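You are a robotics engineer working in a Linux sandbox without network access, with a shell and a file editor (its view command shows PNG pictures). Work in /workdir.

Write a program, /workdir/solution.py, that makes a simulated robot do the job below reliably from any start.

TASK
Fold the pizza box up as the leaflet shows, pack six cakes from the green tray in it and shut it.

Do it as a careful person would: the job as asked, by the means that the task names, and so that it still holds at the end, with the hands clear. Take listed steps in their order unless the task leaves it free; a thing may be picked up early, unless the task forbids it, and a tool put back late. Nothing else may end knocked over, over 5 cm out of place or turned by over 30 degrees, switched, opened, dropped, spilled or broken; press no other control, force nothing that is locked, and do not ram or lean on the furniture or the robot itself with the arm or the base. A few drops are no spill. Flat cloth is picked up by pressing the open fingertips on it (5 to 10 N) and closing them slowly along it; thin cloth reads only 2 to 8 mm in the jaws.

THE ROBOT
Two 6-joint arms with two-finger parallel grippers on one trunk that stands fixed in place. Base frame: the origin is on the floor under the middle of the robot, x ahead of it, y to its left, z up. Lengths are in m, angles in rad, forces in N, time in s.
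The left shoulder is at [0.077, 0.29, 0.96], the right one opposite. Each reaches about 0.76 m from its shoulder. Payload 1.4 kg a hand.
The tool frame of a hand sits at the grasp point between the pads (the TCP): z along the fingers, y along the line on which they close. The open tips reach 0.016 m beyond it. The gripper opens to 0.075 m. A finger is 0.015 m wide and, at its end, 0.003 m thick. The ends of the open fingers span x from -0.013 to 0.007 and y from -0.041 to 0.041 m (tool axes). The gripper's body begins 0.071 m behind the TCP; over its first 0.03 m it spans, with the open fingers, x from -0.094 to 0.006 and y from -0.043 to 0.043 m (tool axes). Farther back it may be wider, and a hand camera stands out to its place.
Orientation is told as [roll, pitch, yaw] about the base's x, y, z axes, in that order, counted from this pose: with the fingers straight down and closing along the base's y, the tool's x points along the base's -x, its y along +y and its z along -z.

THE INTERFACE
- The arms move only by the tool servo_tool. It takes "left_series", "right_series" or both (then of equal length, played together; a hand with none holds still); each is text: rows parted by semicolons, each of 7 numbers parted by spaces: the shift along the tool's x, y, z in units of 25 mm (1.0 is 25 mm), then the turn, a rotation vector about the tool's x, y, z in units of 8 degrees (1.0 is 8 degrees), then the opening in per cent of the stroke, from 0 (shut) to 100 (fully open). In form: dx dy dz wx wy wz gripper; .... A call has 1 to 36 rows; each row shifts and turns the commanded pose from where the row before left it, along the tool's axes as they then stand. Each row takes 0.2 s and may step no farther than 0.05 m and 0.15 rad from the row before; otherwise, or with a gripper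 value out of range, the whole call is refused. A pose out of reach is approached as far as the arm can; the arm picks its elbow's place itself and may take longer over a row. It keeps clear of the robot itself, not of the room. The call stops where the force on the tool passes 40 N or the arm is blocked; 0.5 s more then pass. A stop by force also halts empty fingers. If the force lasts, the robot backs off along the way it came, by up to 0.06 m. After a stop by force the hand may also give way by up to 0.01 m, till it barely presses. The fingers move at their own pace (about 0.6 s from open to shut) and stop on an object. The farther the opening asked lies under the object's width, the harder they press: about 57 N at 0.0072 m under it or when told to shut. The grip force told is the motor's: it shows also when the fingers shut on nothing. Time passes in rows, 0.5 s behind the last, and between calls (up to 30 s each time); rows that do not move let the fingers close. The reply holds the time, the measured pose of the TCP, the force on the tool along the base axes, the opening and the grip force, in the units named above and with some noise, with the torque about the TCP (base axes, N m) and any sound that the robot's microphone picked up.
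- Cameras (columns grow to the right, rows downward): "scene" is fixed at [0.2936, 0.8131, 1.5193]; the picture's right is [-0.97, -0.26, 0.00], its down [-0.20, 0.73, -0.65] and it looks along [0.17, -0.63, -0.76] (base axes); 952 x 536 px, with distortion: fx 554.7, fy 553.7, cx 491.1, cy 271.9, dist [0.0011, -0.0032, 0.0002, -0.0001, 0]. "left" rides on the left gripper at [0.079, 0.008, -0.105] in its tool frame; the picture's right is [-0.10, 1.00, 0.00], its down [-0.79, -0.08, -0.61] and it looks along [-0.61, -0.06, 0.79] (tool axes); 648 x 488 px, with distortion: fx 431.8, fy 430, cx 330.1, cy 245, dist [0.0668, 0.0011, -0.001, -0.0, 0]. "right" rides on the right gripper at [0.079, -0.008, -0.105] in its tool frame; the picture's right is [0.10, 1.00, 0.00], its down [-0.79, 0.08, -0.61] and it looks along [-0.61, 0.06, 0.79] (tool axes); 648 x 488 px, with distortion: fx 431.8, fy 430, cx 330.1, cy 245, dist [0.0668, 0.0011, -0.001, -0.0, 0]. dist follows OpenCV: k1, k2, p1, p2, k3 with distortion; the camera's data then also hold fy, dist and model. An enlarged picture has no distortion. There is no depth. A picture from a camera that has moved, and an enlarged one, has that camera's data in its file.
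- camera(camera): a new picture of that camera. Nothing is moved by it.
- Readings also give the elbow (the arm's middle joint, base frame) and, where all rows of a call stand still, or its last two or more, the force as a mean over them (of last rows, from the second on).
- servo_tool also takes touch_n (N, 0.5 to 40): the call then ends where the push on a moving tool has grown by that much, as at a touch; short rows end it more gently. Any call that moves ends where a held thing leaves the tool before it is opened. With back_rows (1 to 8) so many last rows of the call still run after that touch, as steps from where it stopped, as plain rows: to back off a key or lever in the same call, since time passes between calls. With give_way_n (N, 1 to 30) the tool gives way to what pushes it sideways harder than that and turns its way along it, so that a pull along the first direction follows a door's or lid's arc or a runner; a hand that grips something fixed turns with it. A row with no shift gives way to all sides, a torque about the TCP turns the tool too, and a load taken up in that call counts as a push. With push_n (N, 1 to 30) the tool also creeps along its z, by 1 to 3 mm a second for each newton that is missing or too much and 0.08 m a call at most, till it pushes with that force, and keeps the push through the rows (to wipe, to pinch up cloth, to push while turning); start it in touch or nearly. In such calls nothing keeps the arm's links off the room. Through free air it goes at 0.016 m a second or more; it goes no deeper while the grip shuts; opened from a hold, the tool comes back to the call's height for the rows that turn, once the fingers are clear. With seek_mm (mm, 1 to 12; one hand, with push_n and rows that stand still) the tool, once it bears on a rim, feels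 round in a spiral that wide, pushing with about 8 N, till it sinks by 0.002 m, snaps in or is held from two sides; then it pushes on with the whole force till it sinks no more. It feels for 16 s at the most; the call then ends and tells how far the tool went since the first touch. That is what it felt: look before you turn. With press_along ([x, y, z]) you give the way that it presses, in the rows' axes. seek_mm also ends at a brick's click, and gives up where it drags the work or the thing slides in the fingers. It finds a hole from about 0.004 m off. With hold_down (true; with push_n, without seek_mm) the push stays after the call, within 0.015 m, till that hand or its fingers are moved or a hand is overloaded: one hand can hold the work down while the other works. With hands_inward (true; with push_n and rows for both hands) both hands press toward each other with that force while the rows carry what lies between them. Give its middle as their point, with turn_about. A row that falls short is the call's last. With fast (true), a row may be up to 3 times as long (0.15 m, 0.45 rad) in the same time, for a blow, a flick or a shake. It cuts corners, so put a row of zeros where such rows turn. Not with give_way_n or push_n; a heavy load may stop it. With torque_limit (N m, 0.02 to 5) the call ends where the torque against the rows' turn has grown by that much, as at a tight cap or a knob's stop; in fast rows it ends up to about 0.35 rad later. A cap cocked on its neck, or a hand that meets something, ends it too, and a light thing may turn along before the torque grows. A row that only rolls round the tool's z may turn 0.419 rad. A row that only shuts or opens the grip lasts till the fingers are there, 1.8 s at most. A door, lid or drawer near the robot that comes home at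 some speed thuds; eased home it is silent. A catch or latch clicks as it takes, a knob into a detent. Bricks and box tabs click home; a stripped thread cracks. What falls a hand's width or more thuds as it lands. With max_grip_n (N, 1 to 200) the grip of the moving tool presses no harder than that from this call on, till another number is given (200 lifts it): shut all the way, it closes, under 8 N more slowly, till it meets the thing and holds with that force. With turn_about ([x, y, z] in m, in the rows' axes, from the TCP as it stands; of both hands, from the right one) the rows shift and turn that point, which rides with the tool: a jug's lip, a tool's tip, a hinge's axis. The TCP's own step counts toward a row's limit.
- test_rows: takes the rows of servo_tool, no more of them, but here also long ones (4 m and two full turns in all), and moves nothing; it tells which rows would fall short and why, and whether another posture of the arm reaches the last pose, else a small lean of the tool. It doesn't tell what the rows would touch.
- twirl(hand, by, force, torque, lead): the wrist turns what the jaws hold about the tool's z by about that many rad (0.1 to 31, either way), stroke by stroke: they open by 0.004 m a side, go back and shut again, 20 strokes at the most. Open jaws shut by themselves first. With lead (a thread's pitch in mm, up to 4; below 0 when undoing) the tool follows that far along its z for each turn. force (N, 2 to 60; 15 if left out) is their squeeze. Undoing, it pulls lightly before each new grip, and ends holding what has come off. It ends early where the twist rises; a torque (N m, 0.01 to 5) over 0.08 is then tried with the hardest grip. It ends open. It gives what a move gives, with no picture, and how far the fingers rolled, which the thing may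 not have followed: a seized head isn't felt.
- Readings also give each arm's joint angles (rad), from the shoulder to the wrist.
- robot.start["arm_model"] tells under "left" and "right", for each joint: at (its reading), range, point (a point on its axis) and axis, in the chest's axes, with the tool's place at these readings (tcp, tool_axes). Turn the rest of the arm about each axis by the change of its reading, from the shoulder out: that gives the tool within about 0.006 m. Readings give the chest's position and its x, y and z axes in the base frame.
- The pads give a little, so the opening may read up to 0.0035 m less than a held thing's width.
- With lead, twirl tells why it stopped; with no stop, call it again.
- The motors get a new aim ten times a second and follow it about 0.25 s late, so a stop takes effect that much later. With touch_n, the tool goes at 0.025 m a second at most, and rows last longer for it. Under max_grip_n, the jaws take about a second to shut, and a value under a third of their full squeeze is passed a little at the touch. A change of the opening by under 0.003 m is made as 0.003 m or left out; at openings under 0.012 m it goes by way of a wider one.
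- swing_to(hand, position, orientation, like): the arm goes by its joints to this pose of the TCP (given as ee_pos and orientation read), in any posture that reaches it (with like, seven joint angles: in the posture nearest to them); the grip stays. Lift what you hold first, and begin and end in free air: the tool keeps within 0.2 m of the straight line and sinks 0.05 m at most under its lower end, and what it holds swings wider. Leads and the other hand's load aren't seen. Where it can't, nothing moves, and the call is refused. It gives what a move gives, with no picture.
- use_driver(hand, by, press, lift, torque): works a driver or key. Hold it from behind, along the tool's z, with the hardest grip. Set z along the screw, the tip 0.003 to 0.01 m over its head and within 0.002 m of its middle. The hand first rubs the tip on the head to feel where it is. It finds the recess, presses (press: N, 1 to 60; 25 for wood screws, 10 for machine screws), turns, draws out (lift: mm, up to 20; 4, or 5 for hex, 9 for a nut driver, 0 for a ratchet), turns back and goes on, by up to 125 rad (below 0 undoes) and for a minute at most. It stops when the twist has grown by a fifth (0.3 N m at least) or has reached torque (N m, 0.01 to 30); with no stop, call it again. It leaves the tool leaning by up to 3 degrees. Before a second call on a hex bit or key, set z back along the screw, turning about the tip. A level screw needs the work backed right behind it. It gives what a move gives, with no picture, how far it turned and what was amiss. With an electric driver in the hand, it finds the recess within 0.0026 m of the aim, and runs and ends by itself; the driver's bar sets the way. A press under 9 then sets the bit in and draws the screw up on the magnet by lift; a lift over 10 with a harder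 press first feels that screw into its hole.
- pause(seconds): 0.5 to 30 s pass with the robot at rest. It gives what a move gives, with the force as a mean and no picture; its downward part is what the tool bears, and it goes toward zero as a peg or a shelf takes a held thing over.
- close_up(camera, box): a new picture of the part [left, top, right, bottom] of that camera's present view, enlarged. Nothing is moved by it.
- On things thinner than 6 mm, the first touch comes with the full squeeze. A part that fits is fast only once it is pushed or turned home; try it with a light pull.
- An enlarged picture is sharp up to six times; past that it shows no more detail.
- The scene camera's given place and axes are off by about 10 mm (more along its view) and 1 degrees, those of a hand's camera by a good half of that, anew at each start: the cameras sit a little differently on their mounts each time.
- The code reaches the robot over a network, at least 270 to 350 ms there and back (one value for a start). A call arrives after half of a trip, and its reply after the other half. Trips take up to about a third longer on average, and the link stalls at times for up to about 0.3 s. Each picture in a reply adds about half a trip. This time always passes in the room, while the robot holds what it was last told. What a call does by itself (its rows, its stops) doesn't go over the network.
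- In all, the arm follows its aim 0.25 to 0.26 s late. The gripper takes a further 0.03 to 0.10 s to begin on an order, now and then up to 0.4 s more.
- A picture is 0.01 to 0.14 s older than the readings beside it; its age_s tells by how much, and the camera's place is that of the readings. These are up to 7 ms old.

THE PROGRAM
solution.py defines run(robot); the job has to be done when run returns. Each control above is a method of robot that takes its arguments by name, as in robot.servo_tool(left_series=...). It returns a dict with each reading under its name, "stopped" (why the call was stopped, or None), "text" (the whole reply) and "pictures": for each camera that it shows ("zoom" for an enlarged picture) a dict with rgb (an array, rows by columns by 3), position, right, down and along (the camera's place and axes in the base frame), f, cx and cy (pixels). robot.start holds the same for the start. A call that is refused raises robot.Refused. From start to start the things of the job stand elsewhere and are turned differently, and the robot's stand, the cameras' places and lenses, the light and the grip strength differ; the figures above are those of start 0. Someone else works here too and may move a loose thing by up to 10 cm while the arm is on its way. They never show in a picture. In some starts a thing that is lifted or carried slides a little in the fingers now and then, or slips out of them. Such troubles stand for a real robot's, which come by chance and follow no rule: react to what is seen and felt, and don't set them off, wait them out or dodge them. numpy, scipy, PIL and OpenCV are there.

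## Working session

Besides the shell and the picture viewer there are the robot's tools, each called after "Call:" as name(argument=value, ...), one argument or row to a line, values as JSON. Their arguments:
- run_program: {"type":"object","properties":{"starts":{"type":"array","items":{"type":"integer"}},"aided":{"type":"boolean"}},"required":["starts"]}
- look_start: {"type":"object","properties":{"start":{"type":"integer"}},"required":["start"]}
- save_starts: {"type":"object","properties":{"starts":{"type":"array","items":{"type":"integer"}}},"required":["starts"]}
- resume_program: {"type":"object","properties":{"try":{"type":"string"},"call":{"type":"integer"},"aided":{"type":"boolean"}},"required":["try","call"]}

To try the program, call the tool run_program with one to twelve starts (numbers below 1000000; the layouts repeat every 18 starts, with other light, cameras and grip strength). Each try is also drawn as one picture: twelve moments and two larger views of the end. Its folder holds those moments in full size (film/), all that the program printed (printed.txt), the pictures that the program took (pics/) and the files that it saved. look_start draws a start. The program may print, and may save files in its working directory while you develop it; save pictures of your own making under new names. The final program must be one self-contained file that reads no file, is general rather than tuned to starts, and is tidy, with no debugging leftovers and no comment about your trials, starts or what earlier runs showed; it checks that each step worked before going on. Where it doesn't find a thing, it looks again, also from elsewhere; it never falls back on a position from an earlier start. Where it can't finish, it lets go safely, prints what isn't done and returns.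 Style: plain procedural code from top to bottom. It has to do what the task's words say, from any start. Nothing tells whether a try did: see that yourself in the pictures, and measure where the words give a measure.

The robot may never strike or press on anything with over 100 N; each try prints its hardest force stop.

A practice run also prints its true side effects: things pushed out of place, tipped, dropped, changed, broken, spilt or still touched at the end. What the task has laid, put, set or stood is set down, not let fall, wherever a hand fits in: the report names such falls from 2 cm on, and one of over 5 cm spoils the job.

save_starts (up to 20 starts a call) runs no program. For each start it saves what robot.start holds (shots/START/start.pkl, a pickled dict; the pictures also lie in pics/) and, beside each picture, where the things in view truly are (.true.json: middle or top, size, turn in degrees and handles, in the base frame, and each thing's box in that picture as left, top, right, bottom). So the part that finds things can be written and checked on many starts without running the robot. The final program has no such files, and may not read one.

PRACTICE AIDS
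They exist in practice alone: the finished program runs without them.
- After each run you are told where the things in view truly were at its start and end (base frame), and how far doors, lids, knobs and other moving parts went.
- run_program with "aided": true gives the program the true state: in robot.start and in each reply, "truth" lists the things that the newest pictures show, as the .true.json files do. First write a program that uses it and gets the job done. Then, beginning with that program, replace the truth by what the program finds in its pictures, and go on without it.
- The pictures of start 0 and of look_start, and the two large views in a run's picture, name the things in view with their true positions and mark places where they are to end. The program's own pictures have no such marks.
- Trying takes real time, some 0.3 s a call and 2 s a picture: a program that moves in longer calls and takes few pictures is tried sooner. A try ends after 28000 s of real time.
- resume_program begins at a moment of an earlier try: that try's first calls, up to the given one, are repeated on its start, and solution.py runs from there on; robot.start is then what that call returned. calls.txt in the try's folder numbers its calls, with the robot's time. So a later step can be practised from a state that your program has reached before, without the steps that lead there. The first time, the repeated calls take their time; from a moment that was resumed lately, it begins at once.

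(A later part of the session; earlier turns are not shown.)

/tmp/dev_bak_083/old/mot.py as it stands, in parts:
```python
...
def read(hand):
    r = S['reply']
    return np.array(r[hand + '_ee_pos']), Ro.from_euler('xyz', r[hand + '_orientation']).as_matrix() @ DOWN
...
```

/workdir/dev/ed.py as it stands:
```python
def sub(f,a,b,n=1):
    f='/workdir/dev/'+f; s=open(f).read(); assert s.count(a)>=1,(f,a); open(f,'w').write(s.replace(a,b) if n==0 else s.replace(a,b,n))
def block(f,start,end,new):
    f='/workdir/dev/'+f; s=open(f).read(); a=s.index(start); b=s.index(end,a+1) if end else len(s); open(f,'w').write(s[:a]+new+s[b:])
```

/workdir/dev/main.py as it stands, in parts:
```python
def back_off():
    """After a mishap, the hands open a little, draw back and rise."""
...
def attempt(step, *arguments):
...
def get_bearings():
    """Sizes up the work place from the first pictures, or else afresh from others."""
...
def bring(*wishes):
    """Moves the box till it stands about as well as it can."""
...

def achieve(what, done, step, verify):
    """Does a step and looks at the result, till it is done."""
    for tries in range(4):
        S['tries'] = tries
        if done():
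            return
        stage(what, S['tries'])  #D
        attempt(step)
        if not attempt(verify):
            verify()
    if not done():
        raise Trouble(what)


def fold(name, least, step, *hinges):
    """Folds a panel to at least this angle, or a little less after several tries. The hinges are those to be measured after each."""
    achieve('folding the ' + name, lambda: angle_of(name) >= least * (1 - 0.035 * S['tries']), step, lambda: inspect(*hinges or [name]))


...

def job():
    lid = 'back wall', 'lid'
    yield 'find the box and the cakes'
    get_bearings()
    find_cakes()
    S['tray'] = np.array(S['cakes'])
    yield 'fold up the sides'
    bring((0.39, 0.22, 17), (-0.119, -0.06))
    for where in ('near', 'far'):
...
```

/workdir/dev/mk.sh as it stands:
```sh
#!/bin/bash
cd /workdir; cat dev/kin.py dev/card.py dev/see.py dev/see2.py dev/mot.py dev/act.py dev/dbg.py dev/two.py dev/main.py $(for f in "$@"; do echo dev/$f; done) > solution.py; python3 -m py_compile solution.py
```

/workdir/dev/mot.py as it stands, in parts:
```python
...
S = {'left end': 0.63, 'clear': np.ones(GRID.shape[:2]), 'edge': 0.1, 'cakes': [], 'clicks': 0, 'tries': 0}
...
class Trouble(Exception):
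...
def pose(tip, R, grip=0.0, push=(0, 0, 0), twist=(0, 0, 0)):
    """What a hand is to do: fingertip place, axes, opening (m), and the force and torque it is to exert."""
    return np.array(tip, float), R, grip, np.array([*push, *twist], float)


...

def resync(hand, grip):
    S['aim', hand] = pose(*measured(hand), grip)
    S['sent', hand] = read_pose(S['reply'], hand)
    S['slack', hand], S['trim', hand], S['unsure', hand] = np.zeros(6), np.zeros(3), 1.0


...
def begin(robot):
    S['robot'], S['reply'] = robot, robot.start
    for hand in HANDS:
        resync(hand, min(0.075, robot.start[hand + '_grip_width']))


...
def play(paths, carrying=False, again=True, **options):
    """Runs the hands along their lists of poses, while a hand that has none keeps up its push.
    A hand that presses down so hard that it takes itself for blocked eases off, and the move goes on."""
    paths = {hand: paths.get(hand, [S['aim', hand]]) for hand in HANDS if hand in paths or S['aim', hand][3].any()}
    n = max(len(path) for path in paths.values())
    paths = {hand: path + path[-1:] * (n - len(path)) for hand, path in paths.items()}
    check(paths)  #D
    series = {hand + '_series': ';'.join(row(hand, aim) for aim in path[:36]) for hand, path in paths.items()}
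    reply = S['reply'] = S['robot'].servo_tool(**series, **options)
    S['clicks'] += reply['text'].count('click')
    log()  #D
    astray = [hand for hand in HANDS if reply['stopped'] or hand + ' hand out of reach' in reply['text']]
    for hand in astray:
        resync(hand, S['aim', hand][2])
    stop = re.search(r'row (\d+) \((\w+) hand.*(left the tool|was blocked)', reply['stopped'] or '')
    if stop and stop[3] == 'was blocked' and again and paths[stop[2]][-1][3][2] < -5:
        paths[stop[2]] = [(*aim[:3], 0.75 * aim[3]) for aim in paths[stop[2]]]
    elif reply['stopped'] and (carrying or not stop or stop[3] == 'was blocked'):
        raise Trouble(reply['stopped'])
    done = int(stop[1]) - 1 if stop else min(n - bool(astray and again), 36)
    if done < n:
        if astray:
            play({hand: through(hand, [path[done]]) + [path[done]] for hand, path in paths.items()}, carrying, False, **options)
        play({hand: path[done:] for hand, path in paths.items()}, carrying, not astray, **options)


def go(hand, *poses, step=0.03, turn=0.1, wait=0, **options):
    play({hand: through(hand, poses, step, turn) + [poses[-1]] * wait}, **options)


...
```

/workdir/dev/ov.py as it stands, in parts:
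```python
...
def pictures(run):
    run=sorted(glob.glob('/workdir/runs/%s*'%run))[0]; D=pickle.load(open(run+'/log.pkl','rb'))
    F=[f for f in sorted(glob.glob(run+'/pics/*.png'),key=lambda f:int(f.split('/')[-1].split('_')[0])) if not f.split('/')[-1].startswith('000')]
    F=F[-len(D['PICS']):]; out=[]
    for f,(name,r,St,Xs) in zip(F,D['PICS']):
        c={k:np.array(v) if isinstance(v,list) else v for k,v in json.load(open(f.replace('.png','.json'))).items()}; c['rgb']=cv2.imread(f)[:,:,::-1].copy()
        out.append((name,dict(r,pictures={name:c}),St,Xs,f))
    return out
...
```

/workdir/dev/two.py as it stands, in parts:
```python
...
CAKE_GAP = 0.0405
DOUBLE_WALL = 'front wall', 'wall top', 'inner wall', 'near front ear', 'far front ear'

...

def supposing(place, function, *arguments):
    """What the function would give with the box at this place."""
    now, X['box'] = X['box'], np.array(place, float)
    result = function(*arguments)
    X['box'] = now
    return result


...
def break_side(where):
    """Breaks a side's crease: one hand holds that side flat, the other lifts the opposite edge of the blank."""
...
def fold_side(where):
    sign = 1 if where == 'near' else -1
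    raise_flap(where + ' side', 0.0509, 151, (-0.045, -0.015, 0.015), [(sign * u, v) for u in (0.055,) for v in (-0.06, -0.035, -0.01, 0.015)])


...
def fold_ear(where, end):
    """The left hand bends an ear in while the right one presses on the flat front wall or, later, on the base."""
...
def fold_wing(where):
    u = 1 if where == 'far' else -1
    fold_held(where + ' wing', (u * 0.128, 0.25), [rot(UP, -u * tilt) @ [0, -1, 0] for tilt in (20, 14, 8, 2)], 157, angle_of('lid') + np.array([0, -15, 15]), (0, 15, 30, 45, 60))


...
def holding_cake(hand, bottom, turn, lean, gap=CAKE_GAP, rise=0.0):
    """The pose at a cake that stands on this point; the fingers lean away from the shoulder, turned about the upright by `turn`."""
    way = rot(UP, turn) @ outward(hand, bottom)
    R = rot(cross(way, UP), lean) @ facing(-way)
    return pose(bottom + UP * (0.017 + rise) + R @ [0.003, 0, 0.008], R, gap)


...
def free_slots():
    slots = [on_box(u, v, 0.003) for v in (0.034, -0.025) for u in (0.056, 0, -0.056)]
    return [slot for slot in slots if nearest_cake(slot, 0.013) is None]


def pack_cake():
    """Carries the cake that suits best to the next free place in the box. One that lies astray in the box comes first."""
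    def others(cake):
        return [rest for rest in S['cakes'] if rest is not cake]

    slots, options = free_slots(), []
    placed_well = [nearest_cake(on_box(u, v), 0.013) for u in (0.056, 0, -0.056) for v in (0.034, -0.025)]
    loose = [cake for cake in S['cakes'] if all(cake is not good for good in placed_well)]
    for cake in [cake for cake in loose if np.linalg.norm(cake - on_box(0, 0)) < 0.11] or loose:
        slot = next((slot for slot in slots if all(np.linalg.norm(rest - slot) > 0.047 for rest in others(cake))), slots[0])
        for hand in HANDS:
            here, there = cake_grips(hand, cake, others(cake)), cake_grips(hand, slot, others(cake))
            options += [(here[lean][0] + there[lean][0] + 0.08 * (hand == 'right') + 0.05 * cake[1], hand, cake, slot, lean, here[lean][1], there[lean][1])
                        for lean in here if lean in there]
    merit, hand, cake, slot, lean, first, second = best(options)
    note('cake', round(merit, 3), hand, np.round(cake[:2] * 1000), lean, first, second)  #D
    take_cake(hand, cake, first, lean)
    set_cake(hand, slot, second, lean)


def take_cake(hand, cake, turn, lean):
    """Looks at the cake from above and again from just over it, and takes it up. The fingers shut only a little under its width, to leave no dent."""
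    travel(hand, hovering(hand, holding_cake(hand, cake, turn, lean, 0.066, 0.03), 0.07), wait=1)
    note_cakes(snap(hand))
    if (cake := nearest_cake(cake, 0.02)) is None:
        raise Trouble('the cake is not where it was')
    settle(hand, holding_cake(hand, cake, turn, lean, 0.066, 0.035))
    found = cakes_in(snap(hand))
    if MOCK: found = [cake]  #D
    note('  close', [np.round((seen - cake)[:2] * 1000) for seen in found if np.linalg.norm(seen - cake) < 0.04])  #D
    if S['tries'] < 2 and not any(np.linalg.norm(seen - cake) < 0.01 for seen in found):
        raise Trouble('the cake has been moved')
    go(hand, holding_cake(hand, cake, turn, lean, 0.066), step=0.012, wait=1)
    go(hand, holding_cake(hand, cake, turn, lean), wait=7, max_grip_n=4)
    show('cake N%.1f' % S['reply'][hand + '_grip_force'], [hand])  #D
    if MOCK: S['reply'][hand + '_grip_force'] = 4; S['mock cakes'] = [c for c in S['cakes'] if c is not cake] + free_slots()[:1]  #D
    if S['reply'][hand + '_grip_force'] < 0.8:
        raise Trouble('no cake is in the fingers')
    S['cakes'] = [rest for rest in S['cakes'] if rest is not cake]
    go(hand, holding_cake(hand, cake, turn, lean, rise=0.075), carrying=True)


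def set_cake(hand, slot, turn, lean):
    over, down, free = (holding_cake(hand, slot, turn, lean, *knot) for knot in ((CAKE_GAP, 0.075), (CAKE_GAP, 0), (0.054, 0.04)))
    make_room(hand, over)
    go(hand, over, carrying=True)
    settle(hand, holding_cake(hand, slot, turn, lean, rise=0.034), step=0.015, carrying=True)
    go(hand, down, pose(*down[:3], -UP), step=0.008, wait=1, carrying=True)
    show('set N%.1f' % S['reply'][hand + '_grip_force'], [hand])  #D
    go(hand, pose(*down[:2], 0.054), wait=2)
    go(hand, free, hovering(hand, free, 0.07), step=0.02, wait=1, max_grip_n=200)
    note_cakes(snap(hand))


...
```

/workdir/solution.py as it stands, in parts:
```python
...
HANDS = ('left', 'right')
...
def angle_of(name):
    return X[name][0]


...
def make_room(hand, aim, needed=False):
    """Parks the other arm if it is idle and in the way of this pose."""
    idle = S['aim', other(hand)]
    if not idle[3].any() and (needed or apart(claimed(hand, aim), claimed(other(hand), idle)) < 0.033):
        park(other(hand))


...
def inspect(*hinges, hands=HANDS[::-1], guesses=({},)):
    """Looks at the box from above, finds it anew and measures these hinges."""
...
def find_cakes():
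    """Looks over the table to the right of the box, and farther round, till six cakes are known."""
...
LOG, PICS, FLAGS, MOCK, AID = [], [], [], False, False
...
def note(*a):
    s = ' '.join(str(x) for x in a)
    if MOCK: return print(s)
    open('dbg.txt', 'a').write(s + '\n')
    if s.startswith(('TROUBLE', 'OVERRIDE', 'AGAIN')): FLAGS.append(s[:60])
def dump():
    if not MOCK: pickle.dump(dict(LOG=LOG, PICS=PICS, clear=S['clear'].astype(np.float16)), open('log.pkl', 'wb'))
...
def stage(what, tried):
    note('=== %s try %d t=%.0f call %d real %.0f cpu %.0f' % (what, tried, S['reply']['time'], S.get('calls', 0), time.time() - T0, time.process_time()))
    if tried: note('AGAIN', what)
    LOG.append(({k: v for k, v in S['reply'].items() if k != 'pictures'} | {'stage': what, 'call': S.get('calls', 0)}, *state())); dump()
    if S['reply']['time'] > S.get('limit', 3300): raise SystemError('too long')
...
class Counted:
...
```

```bash
cd /workdir; sed -n 330,622p dev/two.py; cat dev/mock.py
```

```text
def fold_side(where):
    sign = 1 if where == 'near' else -1
    raise_flap(where + ' side', 0.0509, 151, (-0.045, -0.015, 0.015), [(sign * u, v) for u in (0.055,) for v in (-0.06, -0.035, -0.01, 0.015)])


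def grasping(hand, name, point, R, gap, angles):
    """The pose of a hand that holds a panel by its faces; point and axes are told for the flat blank."""
    turns, shifts = panel_frames(angles)
    k = NAMES.index(name)
    return eased(hand, pose(turns[k] @ point + shifts[k], turns[k] @ R, gap), limit=0 if 'front ear' in name else 10)


def along_knots(knots, n):
    return [[np.interp(k, np.arange(len(knots)), column) for column in zip(*knots)] for k in np.linspace(0, len(knots) - 1, n)]


def wall_grip(how, gap=0.0, force=0.0):
    """The right hand's pose on a wall of the formed box."""
    point, out, R = section(*how)
    return pose(point - out * 0.0035 * (how[0] == 'front wall') + UP * 0.024, R, gap, -UP * force, cross(out, UP) * force * 0.015)


def wall_grips():
    """The ways to grip the box where it now stands, with the merit of each and the room that it takes up.
    A squeeze works the front wall's tabs loose, so the sides are better."""
    walls, frames, found = ['near side', 'far side', 'front wall'][:2 + (S['clicks'] >= 2)], panel_frames(), {}
    for how in itertools.product(walls, (-0.045, -0.02, 0.0, 0.03), (-1, 1), range(-40, 41, 10)):
        aim = wall_grip(how, 0, 8)
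        if (reach := margin('right', aim, raised('right', aim, 0.075))) > 0.04:
            held, balls = DOUBLE_WALL if how[0] == 'front wall' else how[:1], np.vstack([spheres('right', wall_grip(how, gap)) for gap in (0, 0.05)])
            room = min(leeway('right', aim), leeway('right', raised('right', wall_grip(how, 0.05), 0.11)),
                       off_card(spheres('right', aim)[6:], frames) + 0.008, off_card(balls, frames, held) + 0.004)
            cost = 0.0002 * abs(how[3]) + 0.15 * (how[0] == 'front wall') + 4 * max(S['edge'] + 0.012 - aim[0][0], 0)
            found[how] = np.interp(reach, [0.04, 0.15], [0, 0.02]) + room_merit(room, 0.012, 0.022) - cost, taken('right', aim)
    return found


def take_box(how):
    """The right hand grips a wall."""
    travel('right', raised('right', wall_grip(how, 0.05), 0.11), wait=2)
    look('right')
    settle('right', raised('right', wall_grip(how, 0.05), 0.072))
    go('right', wall_grip(how, 0.05), step=0.012, wait=1)
    go('right', wall_grip(how), wait=4)
    show('taken %s' % (how,), ['right'])  #D
    if MOCK: return  #D
    if not 0.001 < S['reply']['right_grip_width'] < 0.016:
        raise Trouble('the wall is not in the fingers')


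def move_box(how, place):
    steps = along_knots([X['box'], place], 2 + int(np.linalg.norm((place - X['box']) * [40, 40, 9])))
    go('right', *(supposing(step, wall_grip, how, 0, 1) for step in steps))
    X['box'] = place
    go('right', wall_grip(how, 0, 8), wait=1)
    show('moved to %s' % np.round(place * [1000, 1000, 57.3]), ['right'])  #D


def leave_box(how):
    go('right', wall_grip(how), wall_grip(how, 0.035), wait=2)
    go('right', raised('right', S['aim', 'right'], 0.09))


def carry(place):
    """Moves the box to this place by one of its walls."""
    here, there = wall_grips(), supposing(place, wall_grips)
    how = best((here[how][0] + there[how][0] - 0.1 * abs(how[1]), how) for how in here if how in there)[1]
    take_box(how)
    move_box(how, place)
    leave_box(how)


def tab_path(name, point, R, ahead, peak, lean, n):
    """The left hand comes to a panel, takes it by its faces and turns it in to `peak`, while it leans the panel that bears it to that angle.
    A front ear is kept level and borne up a little, to pass over the front wall's edge and the slots."""
    (bearer, outline), now = PANELS[name], angle_of(name)
    point = np.array([*point, HALF_CARD]) + R[:, 0] * 0.004
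    first = grasping('left', name, point, rot(outline[1] - outline[0], ahead) @ R, 0.055 if bearer == 'lid' else 0.035, {})
    bends = ({name: np.interp(k, [0, 1], [now + max(ahead, 0), peak]), bearer: np.interp(k, [0, 0.5], [angle_of(bearer), lean])} for k in np.linspace(0, 1, n))
    return [hovering('left', first, 0.06), first, *(pose(*grasping('left', name, point, R, 0, angles)[:3], UP * 2.5 * ('front' in name)) for angles in bends)]


def tab_works(name, point, directions, peak, leans):
    """The ways to bend a panel with the fingers in one of these directions, the first of which are the better."""
    works = []
    for (rank, into), sign, ahead, lean in itertools.product(enumerate(directions), (-1, 1), (0, -12, 12) if angle_of(name) > -27 else (0, 15, 30), leans):
        R = np.array([cross(sign * UP, into), sign * UP, into]).T
        if 'wing' not in name or R[0, 0] * point[0] < 0:
            how = name, point, R, ahead, peak, lean
            works.append(('left', -0.0005 * abs(ahead) - 0.008 * rank - 0.0004 * abs(lean - angle_of(PANELS[name][0])), tab_path(*how, 5), how))
    return works


def bend_tab(how):
    """Bends the panel and holds it a while, so that its crease takes the set."""
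    name, point, R, _, peak, lean = how
    hand, poses = 'left', tab_path(*how, 21)
    settle(hand, hovering(hand, poses[1], 0.03))
    go(hand, poses[1], step=0.01, wait=1)
    if np.linalg.norm(measured(hand)[0] - poses[1][0]) > 0.015:
        raise Trouble(f'a finger has landed on the {name}')
    go(hand, pose(*poses[2][:3]), wait=4)
    show('grip', [hand])  #D
    go(hand, poses[2], *poses[2:], turn=0.14, wait=1)
    S['robot'].pause(seconds=12)
    peep('peak', hand)  #D
    if MOCK: S['reply'][hand + '_grip_width'] = 0.002  #D
    if S['reply'][hand + '_grip_width'] < 0.001:
        raise Trouble(f'the {name} is not in the fingers')
    believe(name, 0.59 * (peak - 5))
    poses = [grasping(hand, name, np.array([*point, HALF_CARD]) + R[:, 0] * 0.004, R, 0, dict(zip(lineage(name), angles)))
             for angles in along_knots([(peak, lean), (angle_of(name) + 8, 89 if name.endswith('ear') else lean)], 10)]
    go(hand, *poses, turn=0.14)
    go(hand, pose(*poses[-1][:2], 0.04), wait=2)
    go(hand, hovering(hand, S['aim', hand], 0.05 if name.endswith('ear') else 0.09))
    lift(hand)


def fold_ear(where, end):
    """The left hand bends an ear in while the right one presses on the flat front wall or, later, on the base."""
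    u = 1 if where == 'far' else -1
    if end == 'front':
        v, tilts, peak, spots = -0.116, (0, 12, -12, 24), 140, [(-u * 0.07, -0.17), (-u * 0.03, -0.17)]
    else:
        v, tilts, peak, spots = 0.118, (-12, 0, 12), 156, [(x, y) for x in (-0.06, -0.02, 0.02, 0.06) for y in (-0.045, -0.025)]
    name, directions = f'{where} {end} ear', [rot(UP, u * tilt) @ [-u, 0, 0] for tilt in tilts]
    _, how, stance = get_ready(lambda: team_up(tab_works(name, (u * 0.127, v), directions, peak, [84 if end == 'front' else 90]), spots), name)
    press('right', stance)
    bend_tab(how)
    let_go()


def fold_held(name, point, directions, peak, lids, yaws):
    """The right hand turns the box to where the left one can best bend this panel, and holds it there."""
    def options(cost):
        grips, found = wall_grips(), []
        works = [(merit + reach_merit('left', *poses), poses, how) for _, merit, poses, how in tab_works(name, point, directions, peak, lids)]
        for merit, poses, how in sorted(works, key=lambda work: -work[0])[:6]:
            busy = np.vstack([taken('left', p) for p in poses])
            merit += room_merit(min(leeway('left', p) for p in poses), 0.012, 0.028) + 3 * min(off_card(spheres('left', poses[1])[8:]), 0.012) - cost
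            found += [(merit + worth + here.get(grip, -0.03) + room_merit(apart(busy, holding), 0.035, 0.055), X['box'], grip, how)
                      for grip, (worth, holding) in grips.items()]
        return found

    here = {grip: worth for grip, (worth, _) in wall_grips().items() if worth > -0.03}
    places = [best_place([x, 0.115, yaw])[:2] for yaw in yaws for x in (0.38, 0.41, 0.44, 0.47)]
    merit, place, grip, how = best(option for place, cost in places for option in supposing(place, options, 0.2 * cost + 0.02 * abs(place[2] - X['box'][2])))
    if grip not in here:
        shift(place)
    take_box(grip)
    move_box(grip, place)
    plan_info('left', [*how[3:], np.degrees(np.arcsin(how[2][int(name.endswith('ear')), 2]))], S['aim', 'right'], tab_path(*how, 9), merit)  #D
    inspect(hands=['left'])
    travel('left', tab_path(*how, 2)[0])
    look('left')
    bend_tab(how)
    leave_box(grip)


def fold_wing(where):
    u = 1 if where == 'far' else -1
    fold_held(where + ' wing', (u * 0.128, 0.25), [rot(UP, -u * tilt) @ [0, -1, 0] for tilt in (20, 14, 8, 2)], 157, angle_of('lid') + np.array([0, -15, 15]), (0, 15, 30, 45, 60))


def fold_lid_flap():
    fold_held('lid flap', (0.03, 0.305), [rot(UP, tilt) @ [0, -1, 0] for tilt in (0, 20, -20)], 118, np.array([65, 55, 45]) - angle_of('back wall'), (-25, -12, 0))


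def tipping(hand, where, place, sign, tilt):
    """A hand takes a side by its faces and lifts the base about the front wall's crease."""
    u = 1 if where == 'far' else -1
    R = rot(UP, tilt) @ np.array([(0, -sign * u, 0), (0, 0, sign), (-u, 0, 0)]).T
    tip, R = grasping(hand, where + ' side', np.array([u * 0.132, place, HALF_CARD]), R, 0, {})[:2]
    point, out, _ = section('front wall', 0, 1, 0)
    turns = [(rot(cross(UP, out), a), min(1, a / 14)) for a in np.linspace(0, 40, 13)]
    return [pose(tip, R, 0.035)] + [eased(hand, pose(point + T @ (tip - point), T @ R, 0, T @ UP * 2.8 * k), limit=10) for T, k in turns]


def break_front():
    """Breaks the front wall's crease: one hand holds that wall flat, the other lifts the base."""
    def plan():
        works = []
        for hand, *how in itertools.product(HANDS, ('near', 'far'), (0.025, 0.055), (-1, 1), (-30, -15, 0, 15, 30)):
            poses = tipping(hand, *how)
            works.append((hand, -0.0005 * abs(how[3]), [hovering(hand, poses[0], 0.06), *poses[::5], poses[-1]], how))
        return team_up(works, [(0, -0.099)])

    hand, how, stance = get_ready(plan)
    press(other(hand), stance)
    poses = tipping(hand, *how)
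    go(hand, hovering(hand, poses[0], 0.04), poses[0], step=0.02, wait=1)
    go(hand, poses[1], wait=3)
    show('grip', [hand])  #D
    go(hand, *poses[1:], wait=2)
    show('tipped', [hand])  #D
    springs_back('front wall', 27)
    go(hand, *poses[-2:0:-1])
    go(hand, poses[0], wait=2)
    let_go()


def raise_front():
    raise_flap('front wall', 0.1065, 90, (-0.02, 0, 0.02), [(u, 0.025) for u in (-0.04, -0.015, 0.015, 0.04)])


def roll_pose(plane, wall, fold, moment, gap=0.03):
    """The inner finger holds the inner wall bent over by `fold` from the front wall, pressing as steeply as friction lets it."""
    w, f, radius = np.radians(wall), np.radians(wall + fold), 0.044
    steep = f + np.radians(np.interp(fold, [0, 25, 80, 105], [0, 17, 17, 5]))
    return finger(plane, 0.051 * np.cos(w) + radius * np.cos(f) + 0.003 * np.sin(f), HALF_CARD + 0.051 * np.sin(w) + radius * np.sin(f) - HALF_CARD * np.cos(f),
                  moment / radius * np.sin(steep), -moment / radius * np.cos(steep), gap, np.interp(wall + fold, [110, 165], [10, -8]), -1)


def tuck_pose(plane, fold):
    """Bends the inner wall down by this angle with the inner finger while the outer one backs the front wall."""
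    f = np.radians(fold)
    s = -0.004 - 0.037 * np.cos(f) - HALF_CARD * np.sin(f)
    return finger(plane, s, 0.0525 - 0.037 * np.sin(f) + HALF_CARD * np.cos(f), np.interp(fold, [0, 25, 50], [-1, -2, 0]), np.interp(fold, [0, 45, 80], [8.5, 6, 3]),
                  np.interp(fold, [25, 50], [0.016, 0.003]) - s, np.interp(fold, [0, 25], [-8, 0]), -1)


def roll_path(plane):
    """Breaks the wall top's crease against the ears, lets them spring back, and rolls the inner wall over them and down.
    A wall that has been rolled before is pushed upright with the outer finger instead."""
    now, fold = angle_of('front wall'), angle_of('wall top') + angle_of('inner wall')
    if fold > 85:
        path = [finger(plane, 0.038 * np.cos(a) + 0.002, 0.038 * np.sin(a), 7 * k * np.sin(a), -7 * k * np.cos(a), OPEN, 30)
                for k in np.linspace(0, 1, 9) for a in [np.radians(now - 20 + (110 - now) * k)]]
        path += [finger(plane, 0.002, 0.038, *knot) for knot in along_knots([(7, 0, OPEN, 30), (6, 0, 0.05, 35), (1, 5, 0.042, 0)], 9)]
        return path + [tuck_pose(plane, fold) for fold in np.linspace(26, 62, 9)]
    w, f = np.radians([now, now + fold])
    path = [finger(plane, 0.051 * np.cos(w) + 0.0555 * max(np.cos(f), 0) + 0.022, 0.051 * np.sin(w) + 0.0555 * np.sin(f) - 0.016, 0, 0, 0.03, 10, -1)]
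    for knots, n in [([(now + 5, fold, 0.02), (86, fold + 5, 0.13)], 8), ([(88, fold + 10, 0.18), (91, max(27, fold + 15), 0.28), (90, max(70, fold + 20), 0.29)], 12),
                     ([(88, 62, 0.2), (66, max(36, fold), 0.06)], 4), ([(70, max(44, fold), 0.1), (80, 72, 0.28), (80, 102, 0.36, 0.055)], 12)]:
        path += [roll_pose(plane, *knot) for knot in along_knots([(*knot, 0.03)[:4] for knot in knots], n)]
    return path + [tuck_pose(plane, fold) for fold in np.linspace(5, 62, 13)]


def roll_front():
    def plan():
        works, shapes = [], [panel_frames({'front wall': 90, 'wall top': top, 'inner wall': inner}) for top, inner in ((66, 10), (90, 45))]
        for how in itertools.product((-0.045, -0.03, -0.015, 0, 0.03), (-1, 1), range(-48, 49, 6)):
            plane = section('front wall', *how)
            path = roll_path(plane)
            room = min(off_card(spheres('right', aim)[4:], shape) for aim, shape in zip((roll_pose(plane, 90, 76, 0), path[-1]), shapes))
            merit = room_merit(room, 0.009, 0.016) + reach_merit('right', *path[::4]) - 0.1 * abs(how[0])
            merit -= np.interp(abs(how[2]), [0, 36, 42, 48], [0, 0.036, 0.1, 0.25])
            works.append(('right', merit, [raised('right', path[0], 0.12)] + path[::8] + path[-1:], how))
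        return team_up(works, [(u, v) for u in (-0.05, 0, 0.05) for v in (0.02, 0.04)], box_frame()[1][:, 1] * -2)

    hand, how, stance = get_ready(plan)
    plane = section('front wall', *how)
    press(other(hand), stance)
    if angle_of('front wall') < 72:
        path = roll_path(plane)
        S['clicks'] = 0
        go(hand, raised(hand, path[0], 0.12), path[0], wait=1)
        for i in range(1, len(path), 4):
            go(hand, *path[i:i + 4])
            info('roll %.0f' % (S['reply'][hand + '_grip_width'] * 1000), hand, plane, -1)  #D
        if fingertip(hand, plane, -1)[1] > 0.04:
            raise Trouble('the inner wall did not go down')
    else:
        go(hand, *(finger(plane, -0.0035, z, 0, 0, 0.04, 0, 0) for z in (0.09, 0.02)), step=0.015)
    for name in *DOUBLE_WALL, 'near side', 'far side':
        believe(name, 90)
    seat_tabs(hand, *how)


def top_holds(hand):
    """Poses in which the shut fingers press across the top of the double wall, each with its merit."""
    u, v, _ = box_frame()[1].T
    for place, sign, lean, inward in itertools.product((-0.08, -0.055, 0.055, 0.08), (-1, 1), range(-40, 41, 10), (0, 10, 20)):
        R = rot(v, lean) @ rot(u, -inward) @ facing(sign * v)
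        aim = pose(on_box(place, -0.076, 0.055) + 0.003 * R[:, 0], R)
        if margin(hand, aim) > 0.04 and aim[0][0] > S['edge'] + 0.012:
            aim = pose(*aim[:3], hardest(hand, aim, -UP, 26.0))
            yield reach_merit(hand, aim) + room_merit(leeway(hand, aim), 0.01, 0.025) - 0.0003 * abs(lean) - 0.001 * abs(inward - 10) - 0.003 * aim[3][2], aim


def seat_tabs(hand, place, sign, sideways):
    """One hand presses on top of the double wall and the other pinches it, in turns, till the tabs click into their slots.
    The wall top is held down a while before and after, so that its crease takes the set."""
    def pinching(place, sideways, gap=0.025):
        return finger(section('front wall', place, sign, sideways), 0.002, 0.018, 0, 0.1, gap, 0)

    holder, options = other(hand), []
    holds = [(merit, aim, np.vstack([taken(holder, p) for p in (aim, raised(holder, aim, 0.1))])) for merit, aim in top_holds(holder)]
    for u, lean in itertools.product((-0.045, -0.03, -0.015, 0, 0.03), range(-48, 49, 6)):
        pinch = pinching(u, lean)
        busy = np.vstack([taken(hand, p) for p in (pinch, raised(hand, pinch, 0.075))])
        room = min(leeway(hand, pinch), off_card(spheres(hand, pinch)[4:], but=DOUBLE_WALL))
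"""dry run with perfect arms and no vision: python3 dev/mock.py 'starts' -> /tmp/mock/START.txt, prints the flags"""
import sys,pickle,os,io,contextlib,numpy as np,cv2,re
from scipy.spatial.transform import Rotation as Ro
from multiprocessing import Pool
EDGE=[.23,.35,.19,.24,.28,.29,.25,.19,.165,.23,.24,.18,.22,.19,.18,.28,.24,.19]
TRAY={12:(.4,-.15,0),0:(.457,-.142,24),1:(.545,-.171,-91),2:(.351,-.259,-146),4:(.494,-.113,-58),7:(.43,-.146,-135),8:(.351,-.077,121),9:(.459,-.293,-116),11:(.378,-.109,-70),14:(.427,-.163,89),15:(.525,-.057,-9),16:(.462,-.143,-174),17:(.386,-.189,103)}
SRC=open('/workdir/solution.py').read()
class Robot:
    class Refused(Exception): pass
    def __init__(s,k,G):
        s.G=G; s.start=pickle.load(open(f'/workdir/shots/{k}/start.pkl','rb')); s.start.pop('truth',None); s.r={k:v for k,v in s.start.items() if k!='pictures'}; s.r.update(text='',stopped=None); s.t=0; s.n=0; s.pics=0
    def servo_tool(s,**k):
        s.n+=1; G=s.G
        for h in G['HANDS']:
            if h+'_series' in k:
                tip,R=G['read_pose'](s.r,h); p=tip-R@G['TIP']; rows=k[h+'_series'].split(';'); assert len(rows)<=36
                for row in rows:
                    x=np.array(row.split(),float); assert np.isfinite(x).all(); p=p+R@x[:3]*.025; R=R@G['turned'](np.radians(x[3:6]*8))
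                s.r=dict(s.r,**{h+'_ee_pos':list(p),h+'_orientation':list(Ro.from_matrix(R@G['DOWN'].T).as_euler('xyz')),h+'_grip_width':x[6]*.00075})
        s.t+=len(rows)*.2+.9; s.r['time']=s.t; return dict(s.r,pictures={})
    def camera(s,camera): s.pics+=1; s.t+=.6; return dict(text='',stopped=None,pictures={camera:s.start['pictures'][camera]})
    def pause(s,seconds): s.t+=seconds; return dict(s.r,pictures={})
def world(k):
    import json,glob
    G={'__name__':'sol'}; exec(compile(SRC,'solution.py','exec'),G); G['MOCK']=True; S=G['S']
    real=G['measured']; G['measured']=lambda h: (S['aim',h][0]+G['FLEX']*S['aim',h][3][:3],S['aim',h][1]) if ('aim',h) in S else real(h)
    S['mock edge']=EDGE[k]; C=[]; tray=dict(centre=TRAY[k][:2],yaw=TRAY[k][2]) if k in TRAY else None
    for f in glob.glob(f'/workdir/shots/{k}/pics/*.true.json'):
        for t in (lambda j:j if isinstance(j,list) else j['things'])(json.load(open(f))):
            if t['name']=='green tray': tray=t
    a=np.radians(tray['yaw']); S['mock cakes']=[np.array([*tray['centre'][:2],.744])+G['turned']([0,0,a])@[u,v,0] for u in (-.0395,.0395) for v in (-.079,0,.079)]
    G['snap']=lambda n:G['picture'](n); G['cakes_in']=lambda v:[]; G['calibrate']=lambda *a:[None]; G['take_stock']=lambda *a:0
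    return G,Robot(k,G)
def one(k):
    G,r=world(k); out=io.StringIO()
    with contextlib.redirect_stdout(out):
        try: G['run'](r)
        except Exception: import traceback; print('  !CRASH',traceback.format_exc()[-600:].replace('\n',' / '))
    os.makedirs('/tmp/mock',exist_ok=True); t=out.getvalue(); open(f'/tmp/mock/{k}.txt','w').write(t)
    res=[]; st=''; W={}
    for l in t.split('\n'):
        if l.startswith('==='): st=re.sub(r' try.*|folding the |=== ','',l)[:22]
        m=re.match(r'  !(\D+) (-?\d+) (.*)',l)
        if m and 'CRASH' not in l: key=st,m[1],m[3].split('<')[0]; W[key]=min(W.get(key,999),int(m[2]))
        elif l.startswith('plan ') and 0!=float(l.split()[1])<(.0 if 'ear' in st or 'wing' in st or 'flap' in st else .2): W[st,l[:10],'']=''
        elif l.startswith(('TROUBLE','  !','TIGHT','SHIFT')): W[st,l[:700],'']=''
    return '%d t=%.0f calls %d pics %d: '%(k,r.t,r.n,r.pics)+'; '.join('%s: %s %s %s'%(a,b.replace('right','r').replace('left','l'),v,c) for (a,b,c),v in W.items())
if __name__=='__main__':
    with Pool(2) as P:
        for s in P.imap(one,eval('['+sys.argv[1]+']')): print(s,flush=True)
```

```bash
cd /workdir; cat > /tmp/e3.py <<'E'
exec(open('/workdir/dev/ed.py').read())
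block('main.py','def job():',None,'''def find_things():
    get_bearings()
    find_cakes()
    S['tray'] = np.array(S['cakes'])


def crowding():
    """How far the tray reaches over to the left; the box is stood and turned to make way for it."""
    return max(S['tray'][:, 1].max() + 0.06, 0)


def fold_up_sides():
    bring((0.39, 0.22, 17), (-0.119, -0.06))
    for where in SIDES:
        fold(where + ' side', 5, lambda: break_side(where))
    for where in SIDES:
        fold(where + ' side', 86, lambda: fold_side(where), where + ' side', where + ' front ear', where + ' back ear')


def fold_in_front_ears():
    bring((0.405, 0.23 + crowding(), 170 * crowding() - 13))
    for where in SIDES:
        fold(where + ' front ear', 74, lambda: fold_ear(where, 'front'), where + ' side', where + ' front ear')


def fold_up_front_wall():
    fold('front wall', 5, break_front)
    fold('front wall', 30, raise_front)
    bring((0.39, 0.155, 230 * crowding() - 6))
    achieve('the front wall is not rolled over', lambda: angle_of('front wall') > 72 and S['clicks'] >= 2, raise_and_roll, check_front_wall)


def fold_in_back_ears():
    bring((0.39, 0.155, -6))
    for where in SIDES:
        fold(where + ' back ear', 68, lambda: fold_ear(where, 'back'))


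def fold_up_lid():
    achieve('the lid is not raised', lambda: angle_of('back wall') > 15 and angle_of('lid') > 30, raise_lid, lambda: inspect(*LID))


def fold_in_lid_flaps():
    for where in SIDES:
        fold(where + ' wing', 60, lambda: fold_wing(where), *LID, where + ' wing')
    fold('lid flap', 45, fold_lid_flap, *LID, 'lid flap')


def pack_cakes():
    bring((0.42, 0.115, 6))
    for left in range(5, -1, -1):
        achieve(f'{left + 1} of the cakes are not packed', lambda: len(free_slots()) <= left, pack_cake, count_cakes)


def shut_box():
    inspect(*LID)
    achieve('the lid is not shut', lambda: angle_of('back wall') > 75 and angle_of('back wall') + angle_of('lid') > 170, shut_lid, lambda: inspect(*LID))


STEPS = [('find the box and the cakes', find_things),
         ('fold up the sides', fold_up_sides),
         ('fold in the front ears', fold_in_front_ears),
         ('fold up the front wall and roll it over', fold_up_front_wall),
         ('fold in the back ears', fold_in_back_ears),
         ('fold up the back wall and the lid', fold_up_lid),
         ('fold in the wings and the lid flap', fold_in_lid_flaps),
         ('pack six cakes', pack_cakes),
         ('shut the lid', shut_box)]


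def run(robot):
    robot = Counted(robot)  #D
    begin(robot)
    for k, (_, step) in enumerate(STEPS):
        try:
            step()
        except Exception as trouble:
            note('TROUBLE final', traceback.format_exc())  #D
            back_off()
            print(f'Stopped: {trouble}. Not done:', '; '.join(task for task, _ in STEPS[k:]))
            break
    else:
        print('The box is folded, packed and shut.')
    for hand in HANDS[::-1]:
        attempt(park, hand)
    dump(); print(FLAGS[:8], len(FLAGS))  #D
''')
sub('main.py',"achieve('folding the ' + name,","achieve(f'the {name} is not folded',")
sub('main.py','''def achieve(what, done, step, verify):
    """Does a step and looks at the result, till it is done."""''','''def achieve(failure, done, step, verify):
    """Does a step and looks at the result, till it is done."""''')
sub('main.py',"stage(what, S['tries'])","stage(failure, S['tries'])")
sub('main.py',"raise Trouble(what)","raise Trouble(failure)")
sub('two.py',"DOUBLE_WALL = 'front wall',","SIDES = 'near', 'far'\nLID = 'back wall', 'lid'\nDOUBLE_WALL = 'front wall',")
sub('two.py',"itertools.product(HANDS, ('near', 'far'),","itertools.product(HANDS, SIDES,")
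sub('two.py','''    take_cake(hand, cake, first, lean)
    set_cake(hand, slot, second, lean)
''','''    cake = take_cake(hand, cake, first, lean)
    try:
        set_cake(hand, slot, second, lean)
    except Trouble:
        if not is_holding(hand):
            raise
        note('TROUBLE cake put back')  #D
        set_cake(hand, cake, first, lean)
''')
sub('two.py','''"""Looks at the cake from above and again from just over it, and takes it up. The fingers shut only a little under its width, to leave no dent."""''',
 '''"""Looks at the cake from above and again from just over it, grips it and returns its place.
    The fingers shut only a little under its width, to leave no dent."""''')
sub('two.py','''    if S['reply'][hand + '_grip_force'] < 0.8:
        raise Trouble('no cake is in the fingers')
    S['cakes'] = [rest for rest in S['cakes'] if rest is not cake]
    go(hand, holding_cake(hand, cake, turn, lean, rise=0.075), carrying=True)
''','''    if not is_holding(hand):
        raise Trouble('no cake is in the fingers')
    S['cakes'] = [rest for rest in S['cakes'] if rest is not cake]
    return cake
''')
sub('two.py','''def set_cake(hand, slot, turn, lean):
''','''def set_cake(hand, slot, turn, lean):
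    """Lifts the held cake over the walls, sets it down on this place and looks how it stands."""
''')
sub('two.py','''    make_room(hand, over)
    go(hand, over, carrying=True)
''','''    go(hand, pose([*S['aim', hand][0][:2], over[0][2]], *S['aim', hand][1:3]), carrying=True)
    make_room(hand, over)
    go(hand, over, carrying=True)
''')
sub('mot.py',"""    elif reply['stopped'] and (carrying or not stop or stop[3] == 'was blocked'):""","""    elif reply['stopped'] and (not stop or stop[3] == 'was blocked' or carrying and not is_holding(stop[2])):""")
sub('mot.py','''def resync(hand, grip):''','''def is_holding(hand):
    return S['reply'][hand + '_grip_force'] > 0.7


def resync(hand, grip):''')
E
python3 /tmp/e3.py; cat > dev/final.py <<'E'
"""builds the clean solution.py"""
import re,ast,symtable,builtins
HEAD='''"""Folds the pizza box as the leaflet shows, packs six cakes in it and shuts it.

The program keeps a model of the blank (its place and the angle of each crease) and fits it to the hand cameras' pictures. The same
pictures calibrate the soft arms. Each step is planned on that model, done with one hand while the other holds the card, then looked
at, and repeated if it has not worked. "Near" and "far" tell the box's sides as seen from the robot.
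"""
'''
PARTS=[('kin','The arms'),('card','The blank'),('see','Finding the box and the arms\' errors in pictures'),('see2','Finding the cakes, the leaflet and the table\'s edge'),
       ('mot','Moving the soft arms'),('act','Travelling and looking'),('two','Folding, packing and shutting'),('main','The job')]
out=HEAD
for name,title in PARTS:
    text=''.join(l for l in open(f'/workdir/dev/{name}.py') if not l.rstrip().endswith('#D')).strip('\n')+'\n'
    if name=='kin':
        a=text.index('HANDS =');  out+=text[:a].rstrip('\n')+'\n'; text=text[a:]
    out+='\n\n# ---- %s ----\n\n'%title+text
out=re.sub(r'\n{4,}','\n\n\n',out)
open('/workdir/solution.py','w').write(out)
top=symtable.symtable(out,'s','exec'); defined={s.get_name() for s in top.get_symbols() if s.is_assigned() or s.is_imported() or s.is_namespace()}
used=set(); 
def walk(t):
    for s in t.get_symbols():
        if s.is_referenced() and (s.is_global() or t is top): used.add(s.get_name())
        if t is not top and t.get_type()=='function' and s.is_local() and not s.is_referenced() and s.get_name()!='_' and not any(s.get_name() in [x.get_name() for x in c.get_symbols()] for c in t.get_children()): print('unused local',t.get_name(),s.get_name())
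    for c in t.get_children(): walk(c)
walk(top)
print('undefined',sorted(used-defined-set(dir(builtins)))); print('unused',sorted(defined-used)); print(out.count('\n'),'lines, longest',max(map(len,out.split('\n'))))
print('S keys',sorted(set(re.findall(r"S\['([a-z ]+)'",out))))
E
python3 dev/final.py; cp solution.py /tmp/clean.py; grep -n "#" /tmp/clean.py; sh dev/mk.sh; OMP_NUM_THREADS=1 timeout 560 python3 dev/mock.py '15,13'
```

```text
unused local genexpr .0
unused local genexpr .0
unused local visible_rim seen
unused local genexpr .0
unused local genexpr .0
unused local misfit frames
unused local genexpr .0
unused local genexpr k
unused local genexpr .0
unused local genexpr .0
unused local genexpr .0
unused local genexpr .0
unused local genexpr .0
unused local genexpr .0
unused local genexpr .0
unused local genexpr .0
unused local without hinges
unused local genexpr .0
unused local locate i
unused local locate name
unused local table_map local
unused local find_box view
unused local genexpr .0
unused local through step
unused local through turn
unused local genexpr .0
unused local genexpr .0
unused local genexpr .0
unused local spheres gap
unused local off_card but
unused local genexpr .0
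unused local genexpr .0
unused local genexpr .0
unused local genexpr .0
unused local route height
unused local genexpr .0
unused local travel room
unused local genexpr .0
unused local genexpr .0
unused local genexpr .0
unused local inspect back
unused local inspect distance
unused local inspect middle
unused local nearest_cake within
unused local genexpr .0
unused local genexpr .0
unused local team_up frames
unused local genexpr .0
unused local genexpr .0
unused local genexpr .0
unused local drag path
unused local drag way
unused local path hand
unused local path aim
unused local path pull
unused local spots v
unused local genexpr .0
unused local genexpr .0
unused local genexpr .0
unused local awkwardness sign
unused local awkwardness way
unused local lambda plane
unused local break_side sign
unused local genexpr .0
unused local genexpr .0
unused local fold_side sign
unused local along_knots k
unused local genexpr .0
unused local genexpr .0
unused local genexpr .0
unused local genexpr .0
unused local bend_tab point
unused local bend_tab R
unused local options merit
unused local options how
unused local options busy
unused local genexpr .0
unused local genexpr .0
unused local tipping point
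unused local tipping out
unused local genexpr .0
unused local genexpr .0
unused local seat_tabs busy
unused local seat_tabs worth
unused local seat_tabs merit
unused local lid_pull plane
unused local genexpr .0
unused local cake_grips bottom
unused local genexpr .0
unused local pack_cake placed_well
unused local pack_cake there
unused local pack_cake merit
unused local others cake
unused local genexpr .0
unused local genexpr .0
unused local genexpr .0
unused local genexpr .0
unused local back_off move
unused local attempt trouble
unused local genexpr .0
undefined []
unused ['_', 'end', 'run']
1943 lines, longest 182
S keys ['aim', 'cakes', 'calibrated', 'clear', 'clicks', 'edge', 'left end', 'reply', 'robot', 'sent', 'slack', 'tray', 'tries', 'trim', 'unsure']
16:# ---- The arms ----
77:# ---- The blank ----
134:# What is estimated from pictures: the box's place (x, y, turn), its hinge angles (degrees), each arm's errors
135:# (joint offsets, shift of its base, its camera's seat) and the wobble of one view.
176:# ---- Finding the box and the arms' errors in pictures ----
476:# ---- Finding the cakes, the leaflet and the table's edge ----
553:# ---- Moving the soft arms ----
555:# The robot's last reply, what each hand was last told, and what is known of the work place.
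725:# ---- Travelling and looking ----
935:# ---- Folding, packing and shutting ----
1775:# ---- The job ----
15 t=1626 calls 478 pics 85: the front wall is not : SHIFT 0.23 [405. 317.   2.] [405. 287.   7.]  ; the near back ear is n: SHIFT 0.27 [390. 207.  -6.] [380. 207.  -6.]  
13 t=1525 calls 444 pics 79: 6 of the cakes are not: ROOM r 5 settle
```

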